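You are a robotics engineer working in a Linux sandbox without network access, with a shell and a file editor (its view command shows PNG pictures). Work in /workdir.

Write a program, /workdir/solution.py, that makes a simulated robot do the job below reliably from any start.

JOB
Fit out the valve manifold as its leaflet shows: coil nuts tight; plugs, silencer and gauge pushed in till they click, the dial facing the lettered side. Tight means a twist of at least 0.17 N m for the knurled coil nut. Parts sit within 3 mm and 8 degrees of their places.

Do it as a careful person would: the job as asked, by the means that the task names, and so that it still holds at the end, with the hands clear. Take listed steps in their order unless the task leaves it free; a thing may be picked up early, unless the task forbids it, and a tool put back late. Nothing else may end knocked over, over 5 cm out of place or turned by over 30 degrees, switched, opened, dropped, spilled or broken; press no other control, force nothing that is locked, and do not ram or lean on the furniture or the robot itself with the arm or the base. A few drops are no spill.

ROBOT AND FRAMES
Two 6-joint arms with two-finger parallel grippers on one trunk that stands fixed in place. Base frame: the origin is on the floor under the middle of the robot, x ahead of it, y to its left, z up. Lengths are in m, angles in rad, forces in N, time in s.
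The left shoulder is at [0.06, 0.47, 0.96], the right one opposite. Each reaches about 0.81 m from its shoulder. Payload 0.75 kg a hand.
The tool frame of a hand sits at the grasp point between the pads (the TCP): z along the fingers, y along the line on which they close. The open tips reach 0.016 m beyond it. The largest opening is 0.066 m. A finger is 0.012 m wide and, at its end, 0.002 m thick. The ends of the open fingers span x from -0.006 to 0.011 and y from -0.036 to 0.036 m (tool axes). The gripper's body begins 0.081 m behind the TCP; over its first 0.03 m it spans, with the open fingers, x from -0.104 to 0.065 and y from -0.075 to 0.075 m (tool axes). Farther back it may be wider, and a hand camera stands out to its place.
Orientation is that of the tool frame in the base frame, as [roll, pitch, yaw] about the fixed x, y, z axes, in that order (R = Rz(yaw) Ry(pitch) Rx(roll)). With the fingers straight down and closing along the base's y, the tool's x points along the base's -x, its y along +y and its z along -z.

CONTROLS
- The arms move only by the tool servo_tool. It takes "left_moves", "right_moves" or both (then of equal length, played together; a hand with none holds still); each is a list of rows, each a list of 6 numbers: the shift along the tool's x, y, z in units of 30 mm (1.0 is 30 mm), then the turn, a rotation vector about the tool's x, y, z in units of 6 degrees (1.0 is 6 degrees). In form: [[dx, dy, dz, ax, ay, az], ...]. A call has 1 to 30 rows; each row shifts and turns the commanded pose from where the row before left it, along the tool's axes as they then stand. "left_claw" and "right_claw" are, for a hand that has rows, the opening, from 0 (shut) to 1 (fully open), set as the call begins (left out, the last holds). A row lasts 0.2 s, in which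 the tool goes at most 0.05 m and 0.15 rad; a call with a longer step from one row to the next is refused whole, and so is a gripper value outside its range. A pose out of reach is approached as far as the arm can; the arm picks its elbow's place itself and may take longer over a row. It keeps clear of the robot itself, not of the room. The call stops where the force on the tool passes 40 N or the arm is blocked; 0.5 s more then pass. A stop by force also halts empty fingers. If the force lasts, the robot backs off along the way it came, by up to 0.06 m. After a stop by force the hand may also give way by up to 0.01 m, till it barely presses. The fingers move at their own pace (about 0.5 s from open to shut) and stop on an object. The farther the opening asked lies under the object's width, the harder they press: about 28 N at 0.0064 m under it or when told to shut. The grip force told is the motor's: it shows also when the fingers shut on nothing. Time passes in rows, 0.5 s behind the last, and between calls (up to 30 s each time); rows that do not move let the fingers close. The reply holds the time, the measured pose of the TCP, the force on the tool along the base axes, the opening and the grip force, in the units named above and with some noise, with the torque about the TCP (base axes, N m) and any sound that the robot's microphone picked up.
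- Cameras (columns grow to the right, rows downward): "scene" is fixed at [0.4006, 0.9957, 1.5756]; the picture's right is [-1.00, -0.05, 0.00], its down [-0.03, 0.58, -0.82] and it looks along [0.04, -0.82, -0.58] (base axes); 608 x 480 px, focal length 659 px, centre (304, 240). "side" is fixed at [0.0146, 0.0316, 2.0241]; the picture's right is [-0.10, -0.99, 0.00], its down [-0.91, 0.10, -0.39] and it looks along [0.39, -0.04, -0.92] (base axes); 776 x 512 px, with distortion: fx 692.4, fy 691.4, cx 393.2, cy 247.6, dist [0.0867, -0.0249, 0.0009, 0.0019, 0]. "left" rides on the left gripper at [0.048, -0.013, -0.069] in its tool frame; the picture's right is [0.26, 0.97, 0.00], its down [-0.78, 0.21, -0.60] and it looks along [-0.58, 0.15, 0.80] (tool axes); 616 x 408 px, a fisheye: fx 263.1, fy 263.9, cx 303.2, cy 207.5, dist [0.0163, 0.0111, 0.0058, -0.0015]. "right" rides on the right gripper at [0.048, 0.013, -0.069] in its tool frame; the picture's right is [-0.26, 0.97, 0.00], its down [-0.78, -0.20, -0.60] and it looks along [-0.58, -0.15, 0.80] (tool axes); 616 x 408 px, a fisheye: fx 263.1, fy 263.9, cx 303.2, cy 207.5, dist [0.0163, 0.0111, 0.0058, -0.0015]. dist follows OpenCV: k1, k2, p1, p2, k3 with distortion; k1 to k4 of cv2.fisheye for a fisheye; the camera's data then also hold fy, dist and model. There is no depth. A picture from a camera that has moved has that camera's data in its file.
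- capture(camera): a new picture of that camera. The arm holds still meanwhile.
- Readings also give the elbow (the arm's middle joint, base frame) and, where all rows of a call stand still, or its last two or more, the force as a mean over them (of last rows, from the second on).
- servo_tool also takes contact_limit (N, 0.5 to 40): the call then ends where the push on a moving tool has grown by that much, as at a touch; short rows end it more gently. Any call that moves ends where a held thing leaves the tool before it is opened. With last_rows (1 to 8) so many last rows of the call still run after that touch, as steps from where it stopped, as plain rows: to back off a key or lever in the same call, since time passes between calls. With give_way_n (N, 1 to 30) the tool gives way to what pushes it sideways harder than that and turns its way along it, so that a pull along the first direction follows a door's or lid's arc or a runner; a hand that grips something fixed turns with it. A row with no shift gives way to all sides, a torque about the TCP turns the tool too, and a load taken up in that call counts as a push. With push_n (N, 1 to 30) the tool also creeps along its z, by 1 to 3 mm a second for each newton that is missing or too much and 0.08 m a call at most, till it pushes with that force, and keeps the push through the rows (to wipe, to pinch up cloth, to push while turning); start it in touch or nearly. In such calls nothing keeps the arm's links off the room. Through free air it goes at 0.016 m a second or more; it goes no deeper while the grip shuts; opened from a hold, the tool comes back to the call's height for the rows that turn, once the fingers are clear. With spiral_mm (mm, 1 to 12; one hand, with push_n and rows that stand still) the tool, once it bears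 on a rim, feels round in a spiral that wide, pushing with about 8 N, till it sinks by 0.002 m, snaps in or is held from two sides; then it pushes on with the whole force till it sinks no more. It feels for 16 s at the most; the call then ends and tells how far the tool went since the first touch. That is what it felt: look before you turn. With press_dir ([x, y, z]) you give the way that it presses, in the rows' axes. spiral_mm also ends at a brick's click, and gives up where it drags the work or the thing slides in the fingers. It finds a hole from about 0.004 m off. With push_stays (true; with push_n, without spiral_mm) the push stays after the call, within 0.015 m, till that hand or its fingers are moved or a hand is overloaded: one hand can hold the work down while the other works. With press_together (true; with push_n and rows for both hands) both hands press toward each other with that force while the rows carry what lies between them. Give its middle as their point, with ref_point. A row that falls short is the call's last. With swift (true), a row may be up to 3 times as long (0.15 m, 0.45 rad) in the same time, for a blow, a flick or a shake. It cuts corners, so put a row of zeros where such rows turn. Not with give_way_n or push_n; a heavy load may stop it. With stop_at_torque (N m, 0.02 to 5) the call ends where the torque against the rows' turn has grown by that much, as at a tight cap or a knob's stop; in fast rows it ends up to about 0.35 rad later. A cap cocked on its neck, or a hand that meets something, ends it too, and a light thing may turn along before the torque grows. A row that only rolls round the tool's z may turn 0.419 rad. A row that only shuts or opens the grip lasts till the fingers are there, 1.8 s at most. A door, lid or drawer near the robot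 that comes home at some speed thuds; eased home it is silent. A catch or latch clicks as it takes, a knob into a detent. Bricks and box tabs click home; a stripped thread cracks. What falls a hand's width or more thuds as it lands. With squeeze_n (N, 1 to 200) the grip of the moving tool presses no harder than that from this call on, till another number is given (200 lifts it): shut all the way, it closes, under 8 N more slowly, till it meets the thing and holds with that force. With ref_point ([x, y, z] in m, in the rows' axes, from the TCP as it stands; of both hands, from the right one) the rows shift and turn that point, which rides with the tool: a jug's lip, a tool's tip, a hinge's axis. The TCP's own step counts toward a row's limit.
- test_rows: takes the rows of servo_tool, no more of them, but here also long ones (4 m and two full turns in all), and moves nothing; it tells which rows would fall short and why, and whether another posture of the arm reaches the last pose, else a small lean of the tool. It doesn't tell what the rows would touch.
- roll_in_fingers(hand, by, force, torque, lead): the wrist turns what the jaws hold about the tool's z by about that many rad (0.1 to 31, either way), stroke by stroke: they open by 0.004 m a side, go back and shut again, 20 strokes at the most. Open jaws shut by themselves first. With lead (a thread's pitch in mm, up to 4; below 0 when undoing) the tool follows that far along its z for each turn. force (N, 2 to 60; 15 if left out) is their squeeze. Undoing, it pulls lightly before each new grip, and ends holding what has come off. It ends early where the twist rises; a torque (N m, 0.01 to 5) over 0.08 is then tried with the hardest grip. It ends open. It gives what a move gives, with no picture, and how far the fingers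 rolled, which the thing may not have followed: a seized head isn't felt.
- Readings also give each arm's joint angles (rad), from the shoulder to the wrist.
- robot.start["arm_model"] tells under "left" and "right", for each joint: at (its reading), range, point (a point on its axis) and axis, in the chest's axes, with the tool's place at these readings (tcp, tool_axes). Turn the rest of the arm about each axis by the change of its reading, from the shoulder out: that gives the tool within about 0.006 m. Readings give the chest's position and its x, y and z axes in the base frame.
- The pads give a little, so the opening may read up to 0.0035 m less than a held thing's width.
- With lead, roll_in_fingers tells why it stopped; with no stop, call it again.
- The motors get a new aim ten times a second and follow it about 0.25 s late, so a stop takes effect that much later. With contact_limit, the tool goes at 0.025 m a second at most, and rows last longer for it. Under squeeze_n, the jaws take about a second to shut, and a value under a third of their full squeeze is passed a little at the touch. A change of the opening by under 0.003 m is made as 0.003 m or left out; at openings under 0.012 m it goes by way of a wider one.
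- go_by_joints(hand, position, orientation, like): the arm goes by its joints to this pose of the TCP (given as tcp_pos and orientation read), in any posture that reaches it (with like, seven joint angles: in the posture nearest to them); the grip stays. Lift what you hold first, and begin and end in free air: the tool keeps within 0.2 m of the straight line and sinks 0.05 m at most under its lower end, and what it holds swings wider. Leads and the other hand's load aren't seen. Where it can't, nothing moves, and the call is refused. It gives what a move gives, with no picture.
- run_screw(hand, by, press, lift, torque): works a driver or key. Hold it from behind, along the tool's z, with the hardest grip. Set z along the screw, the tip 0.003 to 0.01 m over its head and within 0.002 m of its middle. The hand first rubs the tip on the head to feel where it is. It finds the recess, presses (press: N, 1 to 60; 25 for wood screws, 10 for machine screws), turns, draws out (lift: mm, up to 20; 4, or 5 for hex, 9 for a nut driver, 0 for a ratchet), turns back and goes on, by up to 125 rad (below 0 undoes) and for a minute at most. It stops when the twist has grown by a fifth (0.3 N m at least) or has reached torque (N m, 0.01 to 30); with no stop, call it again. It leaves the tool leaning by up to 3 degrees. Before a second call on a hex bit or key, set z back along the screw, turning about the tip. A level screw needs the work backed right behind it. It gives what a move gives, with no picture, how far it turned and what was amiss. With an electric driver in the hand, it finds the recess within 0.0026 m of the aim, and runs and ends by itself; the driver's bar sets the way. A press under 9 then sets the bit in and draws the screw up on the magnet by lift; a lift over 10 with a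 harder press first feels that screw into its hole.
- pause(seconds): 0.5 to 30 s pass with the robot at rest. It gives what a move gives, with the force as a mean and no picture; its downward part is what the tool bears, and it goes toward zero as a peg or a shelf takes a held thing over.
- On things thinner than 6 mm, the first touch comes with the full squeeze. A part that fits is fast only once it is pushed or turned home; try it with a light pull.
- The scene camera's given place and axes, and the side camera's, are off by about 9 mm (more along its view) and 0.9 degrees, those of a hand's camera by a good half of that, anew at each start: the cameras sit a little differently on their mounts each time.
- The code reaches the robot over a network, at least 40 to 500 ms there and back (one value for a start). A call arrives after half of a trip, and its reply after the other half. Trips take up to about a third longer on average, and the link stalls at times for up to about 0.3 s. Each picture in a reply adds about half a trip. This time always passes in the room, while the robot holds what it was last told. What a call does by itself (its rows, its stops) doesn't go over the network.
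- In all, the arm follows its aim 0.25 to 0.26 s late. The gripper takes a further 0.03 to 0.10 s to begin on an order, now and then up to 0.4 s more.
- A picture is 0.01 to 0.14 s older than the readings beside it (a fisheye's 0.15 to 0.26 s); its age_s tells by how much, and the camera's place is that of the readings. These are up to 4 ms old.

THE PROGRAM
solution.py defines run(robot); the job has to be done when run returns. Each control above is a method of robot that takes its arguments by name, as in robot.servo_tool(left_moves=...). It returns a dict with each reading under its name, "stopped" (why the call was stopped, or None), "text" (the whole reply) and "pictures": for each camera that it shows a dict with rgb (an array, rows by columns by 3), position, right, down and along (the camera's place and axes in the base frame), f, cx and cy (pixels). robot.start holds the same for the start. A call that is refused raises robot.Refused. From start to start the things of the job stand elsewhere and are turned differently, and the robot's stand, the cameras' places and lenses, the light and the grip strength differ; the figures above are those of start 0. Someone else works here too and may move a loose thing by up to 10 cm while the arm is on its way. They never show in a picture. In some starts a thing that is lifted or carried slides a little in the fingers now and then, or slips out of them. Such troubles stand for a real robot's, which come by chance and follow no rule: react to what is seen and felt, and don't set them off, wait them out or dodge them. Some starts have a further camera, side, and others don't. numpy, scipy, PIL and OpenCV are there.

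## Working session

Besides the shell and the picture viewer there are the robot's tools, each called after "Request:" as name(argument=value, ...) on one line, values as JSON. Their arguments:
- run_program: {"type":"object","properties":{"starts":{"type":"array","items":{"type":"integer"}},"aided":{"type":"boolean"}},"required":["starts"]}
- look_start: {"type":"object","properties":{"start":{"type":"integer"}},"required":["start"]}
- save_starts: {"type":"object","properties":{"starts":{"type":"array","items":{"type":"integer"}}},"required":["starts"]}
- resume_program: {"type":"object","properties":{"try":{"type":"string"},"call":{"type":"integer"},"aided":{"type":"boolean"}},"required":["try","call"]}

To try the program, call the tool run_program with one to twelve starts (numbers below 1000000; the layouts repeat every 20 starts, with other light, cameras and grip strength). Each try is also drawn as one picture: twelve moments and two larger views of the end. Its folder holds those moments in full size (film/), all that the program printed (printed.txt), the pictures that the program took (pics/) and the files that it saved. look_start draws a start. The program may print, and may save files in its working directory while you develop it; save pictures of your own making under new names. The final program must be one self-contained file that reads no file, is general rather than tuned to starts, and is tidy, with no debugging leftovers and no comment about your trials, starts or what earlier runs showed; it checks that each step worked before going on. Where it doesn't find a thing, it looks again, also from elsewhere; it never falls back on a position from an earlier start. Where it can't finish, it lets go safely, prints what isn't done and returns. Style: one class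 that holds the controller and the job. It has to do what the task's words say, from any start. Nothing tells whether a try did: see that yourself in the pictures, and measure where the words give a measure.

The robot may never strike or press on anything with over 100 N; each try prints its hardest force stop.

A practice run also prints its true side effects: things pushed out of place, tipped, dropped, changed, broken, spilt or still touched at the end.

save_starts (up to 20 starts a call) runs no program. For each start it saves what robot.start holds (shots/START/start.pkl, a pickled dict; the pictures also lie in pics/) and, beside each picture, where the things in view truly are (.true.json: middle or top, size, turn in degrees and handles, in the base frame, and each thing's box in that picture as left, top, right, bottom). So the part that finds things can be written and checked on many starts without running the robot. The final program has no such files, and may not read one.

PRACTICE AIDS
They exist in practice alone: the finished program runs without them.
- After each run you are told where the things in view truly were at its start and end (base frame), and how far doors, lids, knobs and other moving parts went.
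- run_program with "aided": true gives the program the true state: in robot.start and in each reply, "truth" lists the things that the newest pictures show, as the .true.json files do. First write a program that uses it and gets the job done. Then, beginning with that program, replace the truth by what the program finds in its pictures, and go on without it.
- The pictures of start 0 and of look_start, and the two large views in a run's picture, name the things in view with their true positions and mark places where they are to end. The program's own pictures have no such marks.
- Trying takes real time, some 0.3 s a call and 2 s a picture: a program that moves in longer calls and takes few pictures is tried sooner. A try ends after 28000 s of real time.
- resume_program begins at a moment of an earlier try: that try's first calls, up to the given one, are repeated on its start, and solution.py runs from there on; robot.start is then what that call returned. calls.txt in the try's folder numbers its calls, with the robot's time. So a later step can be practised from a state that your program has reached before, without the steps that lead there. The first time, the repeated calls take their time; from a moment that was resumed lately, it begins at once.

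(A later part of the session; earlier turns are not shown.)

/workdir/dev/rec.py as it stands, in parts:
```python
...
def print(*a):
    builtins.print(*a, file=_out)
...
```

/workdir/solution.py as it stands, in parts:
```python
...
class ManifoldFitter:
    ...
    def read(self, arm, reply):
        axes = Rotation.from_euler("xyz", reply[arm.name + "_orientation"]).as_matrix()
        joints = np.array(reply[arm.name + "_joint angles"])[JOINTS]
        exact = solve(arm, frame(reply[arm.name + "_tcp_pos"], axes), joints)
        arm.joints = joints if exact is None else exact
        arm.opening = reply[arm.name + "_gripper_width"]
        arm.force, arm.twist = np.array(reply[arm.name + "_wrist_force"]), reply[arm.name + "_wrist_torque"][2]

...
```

View /workdir/runs/060_start174/film.png

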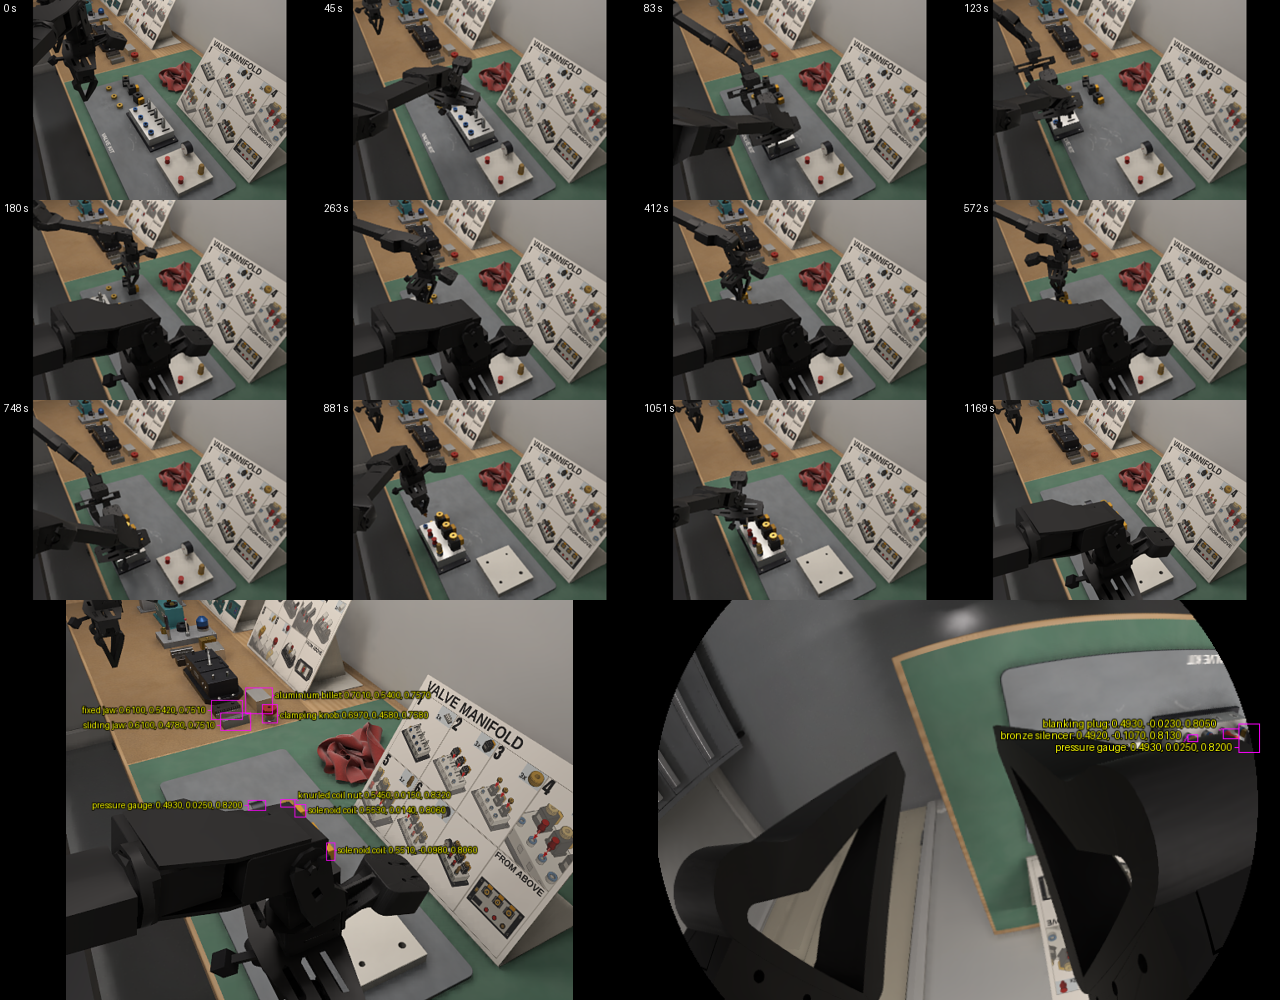

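```bash
cd /workdir; grep -n "NEAR_HOME =\|TIGHT =\|NIP =" solution.py; cmp solution.py runs/060_start180/solution.py && echo same; grep -n "^import\|^from\|open(\|pickle\|truth\|np.load\|imwrite\|\.save(" solution.py; grep -n "print(" solution.py; grep -n "^class " solution.py; python3 -m pyflakes solution.py 2>&1 | head; python3 - <<'E'
import ast,re
s=open('solution.py').read()
t=ast.parse(s)
names=[n.name for n in ast.walk(t) if isinstance(n,(ast.FunctionDef,ast.ClassDef))]
for n in t.body:
    if isinstance(n,ast.Assign):
        for x in n.targets:
            names+= [y.id for y in ast.walk(x) if isinstance(y,ast.Name)]
print('unused:',[n for n in names if len(re.findall(r'\b'+n+r'\b',s))<2])
E
grep -n -i "trial\|earlier\|run \|runs\|start [0-9]\|debug\|todo" solution.py; sed -n 1,25p solution.py
```

```text
731:NEAR_HOME = 35 * MM  # how near to its first place the manifold is put back
736:TIGHT = 0.21  # N m: the twist asked for, and what the joint's friction may add to its reading
737:NIP = 8 * DEG  # how much farther a tight nut is turned, for a margin
same
2:from collections import Counter
3:from functools import lru_cache
4:from itertools import permutations, product
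5:from types import SimpleNamespace as Record
7:import cv2
8:import numpy as np
9:from scipy.ndimage import map_coordinates
10:from scipy.spatial.transform import Rotation
1550:                print("%s: %s" % (name, trouble))
1836:                print("Given up: %s" % trouble)
1839:                print("Not done: %s" % seat.name)
858:class Trouble(Exception):
862:class ManifoldFitter:
python3.13: No module named pyflakes
unused: ['__init__']
178:    """A cylinder or cone along z; lying, it runs along x, and x is then its height."""
776:    """How far the command runs ahead of each joint when that turns backward and forward."""
990:            joints, run = joints + change, np.where(change * run < 0, change, run + change)
1821:            if self.state[13] < PORT_STATIONS[1][1] - 20 * MM:  # from there it would run into the parts' holder
"""Fit out a valve manifold: coils, coil nuts, blanking plugs, silencer and gauge."""
from collections import Counter
from functools import lru_cache
from itertools import permutations, product
from types import SimpleNamespace as Record

import cv2
import numpy as np
from scipy.ndimage import map_coordinates
from scipy.spatial.transform import Rotation

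MM = 0.001
DEG = np.pi / 180
UP = np.array([0.0, 0.0, 1.0])
YAWS = np.arange(24) * 15 * DEG


# ---------------------------------------------------------------- rigid motions

def turn(vector):
    return cv2.Rodrigues(np.asarray(vector, float))[0]


def turn_of(matrix):
    return Rotation.from_matrix(matrix).as_rotvec()
```

```bash
cd /workdir; grep -n "#" solution.py | grep -v "# -----" | cut -c1-150
```

```text
360:DIAL, NEEDLE = np.array([-11.3, 0, 29.5]), -45.6 * DEG  # the gauge's dial: its middle, and where its needle rests
361:HOLDER_RIM = np.array([25, 29, 0]) * MM  # how far the holder of the push-in parts reaches beyond them
463:# The turns after which a part has nearly the same outline, so that only its markings tell.
584:    if kind.tint == DARK:  # a dial or a label counts with what surrounds it
613:    if np.any(tints == DARK):  # dials and labels are light by comparison with their housings, unless both glare
723:JOINTS = [0, 1, 3, 4, 5, 6]  # the third listed joint never turns
725:TIP = 16.6 * MM  # from the TCP to the fingertips
726:STRAIGHT_ELBOW, STRAIGHT_WRIST = 0.21, 0.12  # the least bends with which the arm stays under control
727:SOFTNESS = np.array([6.4, 3, 2.4, 13, 13, 60]) / 1000  # of each joint, in rad per N m
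729:CLEAR, PARKED = 0.14, 0.25  # heights over the mat: at which the TCP passes over everything, and at which it waits
730:SLIDING_FORCE, LIFT = 8.0, 3.5  # N for each hand: to slide the bare manifold, and to lighten it meanwhile
731:NEAR_HOME = 35 * MM  # how near to its first place the manifold is put back
732:LEAN_COST = 15  # in choosing a grasp, for each rad by which the hand leans
733:# Where the manifold has to lie for the left and for the right hand to reach its stems, and its ports, from above.
735:STROKE = 2.9  # how far the last joint turns to either side
736:TIGHT = 0.21  # N m: the twist asked for, and what the joint's friction may add to its reading
737:NIP = 8 * DEG  # how much farther a tight nut is turned, for a margin
738:# In x and y from the manifold's first place: the middle and the half size of the area in which its parts
739:# are looked for, and spots on either side where one may be set down.
873:        # What is estimated: six joint offsets for each arm, then the manifold's x, y, z and yaw.
874:        # Until the manifold is seen, the mat is taken to lie well under the hands.
889:        arm.sense = np.sign(arm.axes[5] @ arm.tool[:3, 2])  # which way the last joint turns about the tool's z
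892:        # The tool's pose in the frame of its camera.
929:            if arm.held is not None and reply[arm.name + "_gripper_force"] < 8:  # the grip is slack: see how it ends
1000:        if arm.held is None and "held thing" in (reply["stopped"] or ""):  # the fingers have merely lost touch
1239:                if not pushing and self.grip(arm, 0)["stopped"]:  # a stop by force halts the fingers too
1292:            upended = not kind.tube and tilt(fit.pose) > 135 * DEG  # that only counts if its markings say so
1445:                if arm.force[2] > 14:  # the fingertips bear on something: go no deeper
1496:        if np.linalg.norm((self.pose(arm) - pose)[:2, 3]) > 3 * MM:  # it sprang aside: a finger could hook the part
1583:        if not reply["stopped"]:  # a stop at a touch brings the command back to where the hand is
1587:                lift = min(arm.force[2] - 3, 35) * MM  # the arm gives about a millimetre for each newton
1616:        # A nut that misses the thread slides aside on the tip of the stem, and the more so as it is turned.
1630:            if stopped:  # a nut that comes tight throws the hand aside
1638:                self.roll(arm, arm.sense * arm.joints[5] + NIP, pace=0.04)  # no stop here: its recoil twists backward
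1672:        # After a mishap, the camera has to see by a coil's label that it is the right way up.
1718:        # A gauge can't be turned once it has clicked: after a mishap, it is first looked at in its port.
1821:            if self.state[13] < PORT_STATIONS[1][1] - 20 * MM:  # from there it would run into the parts' holder
```

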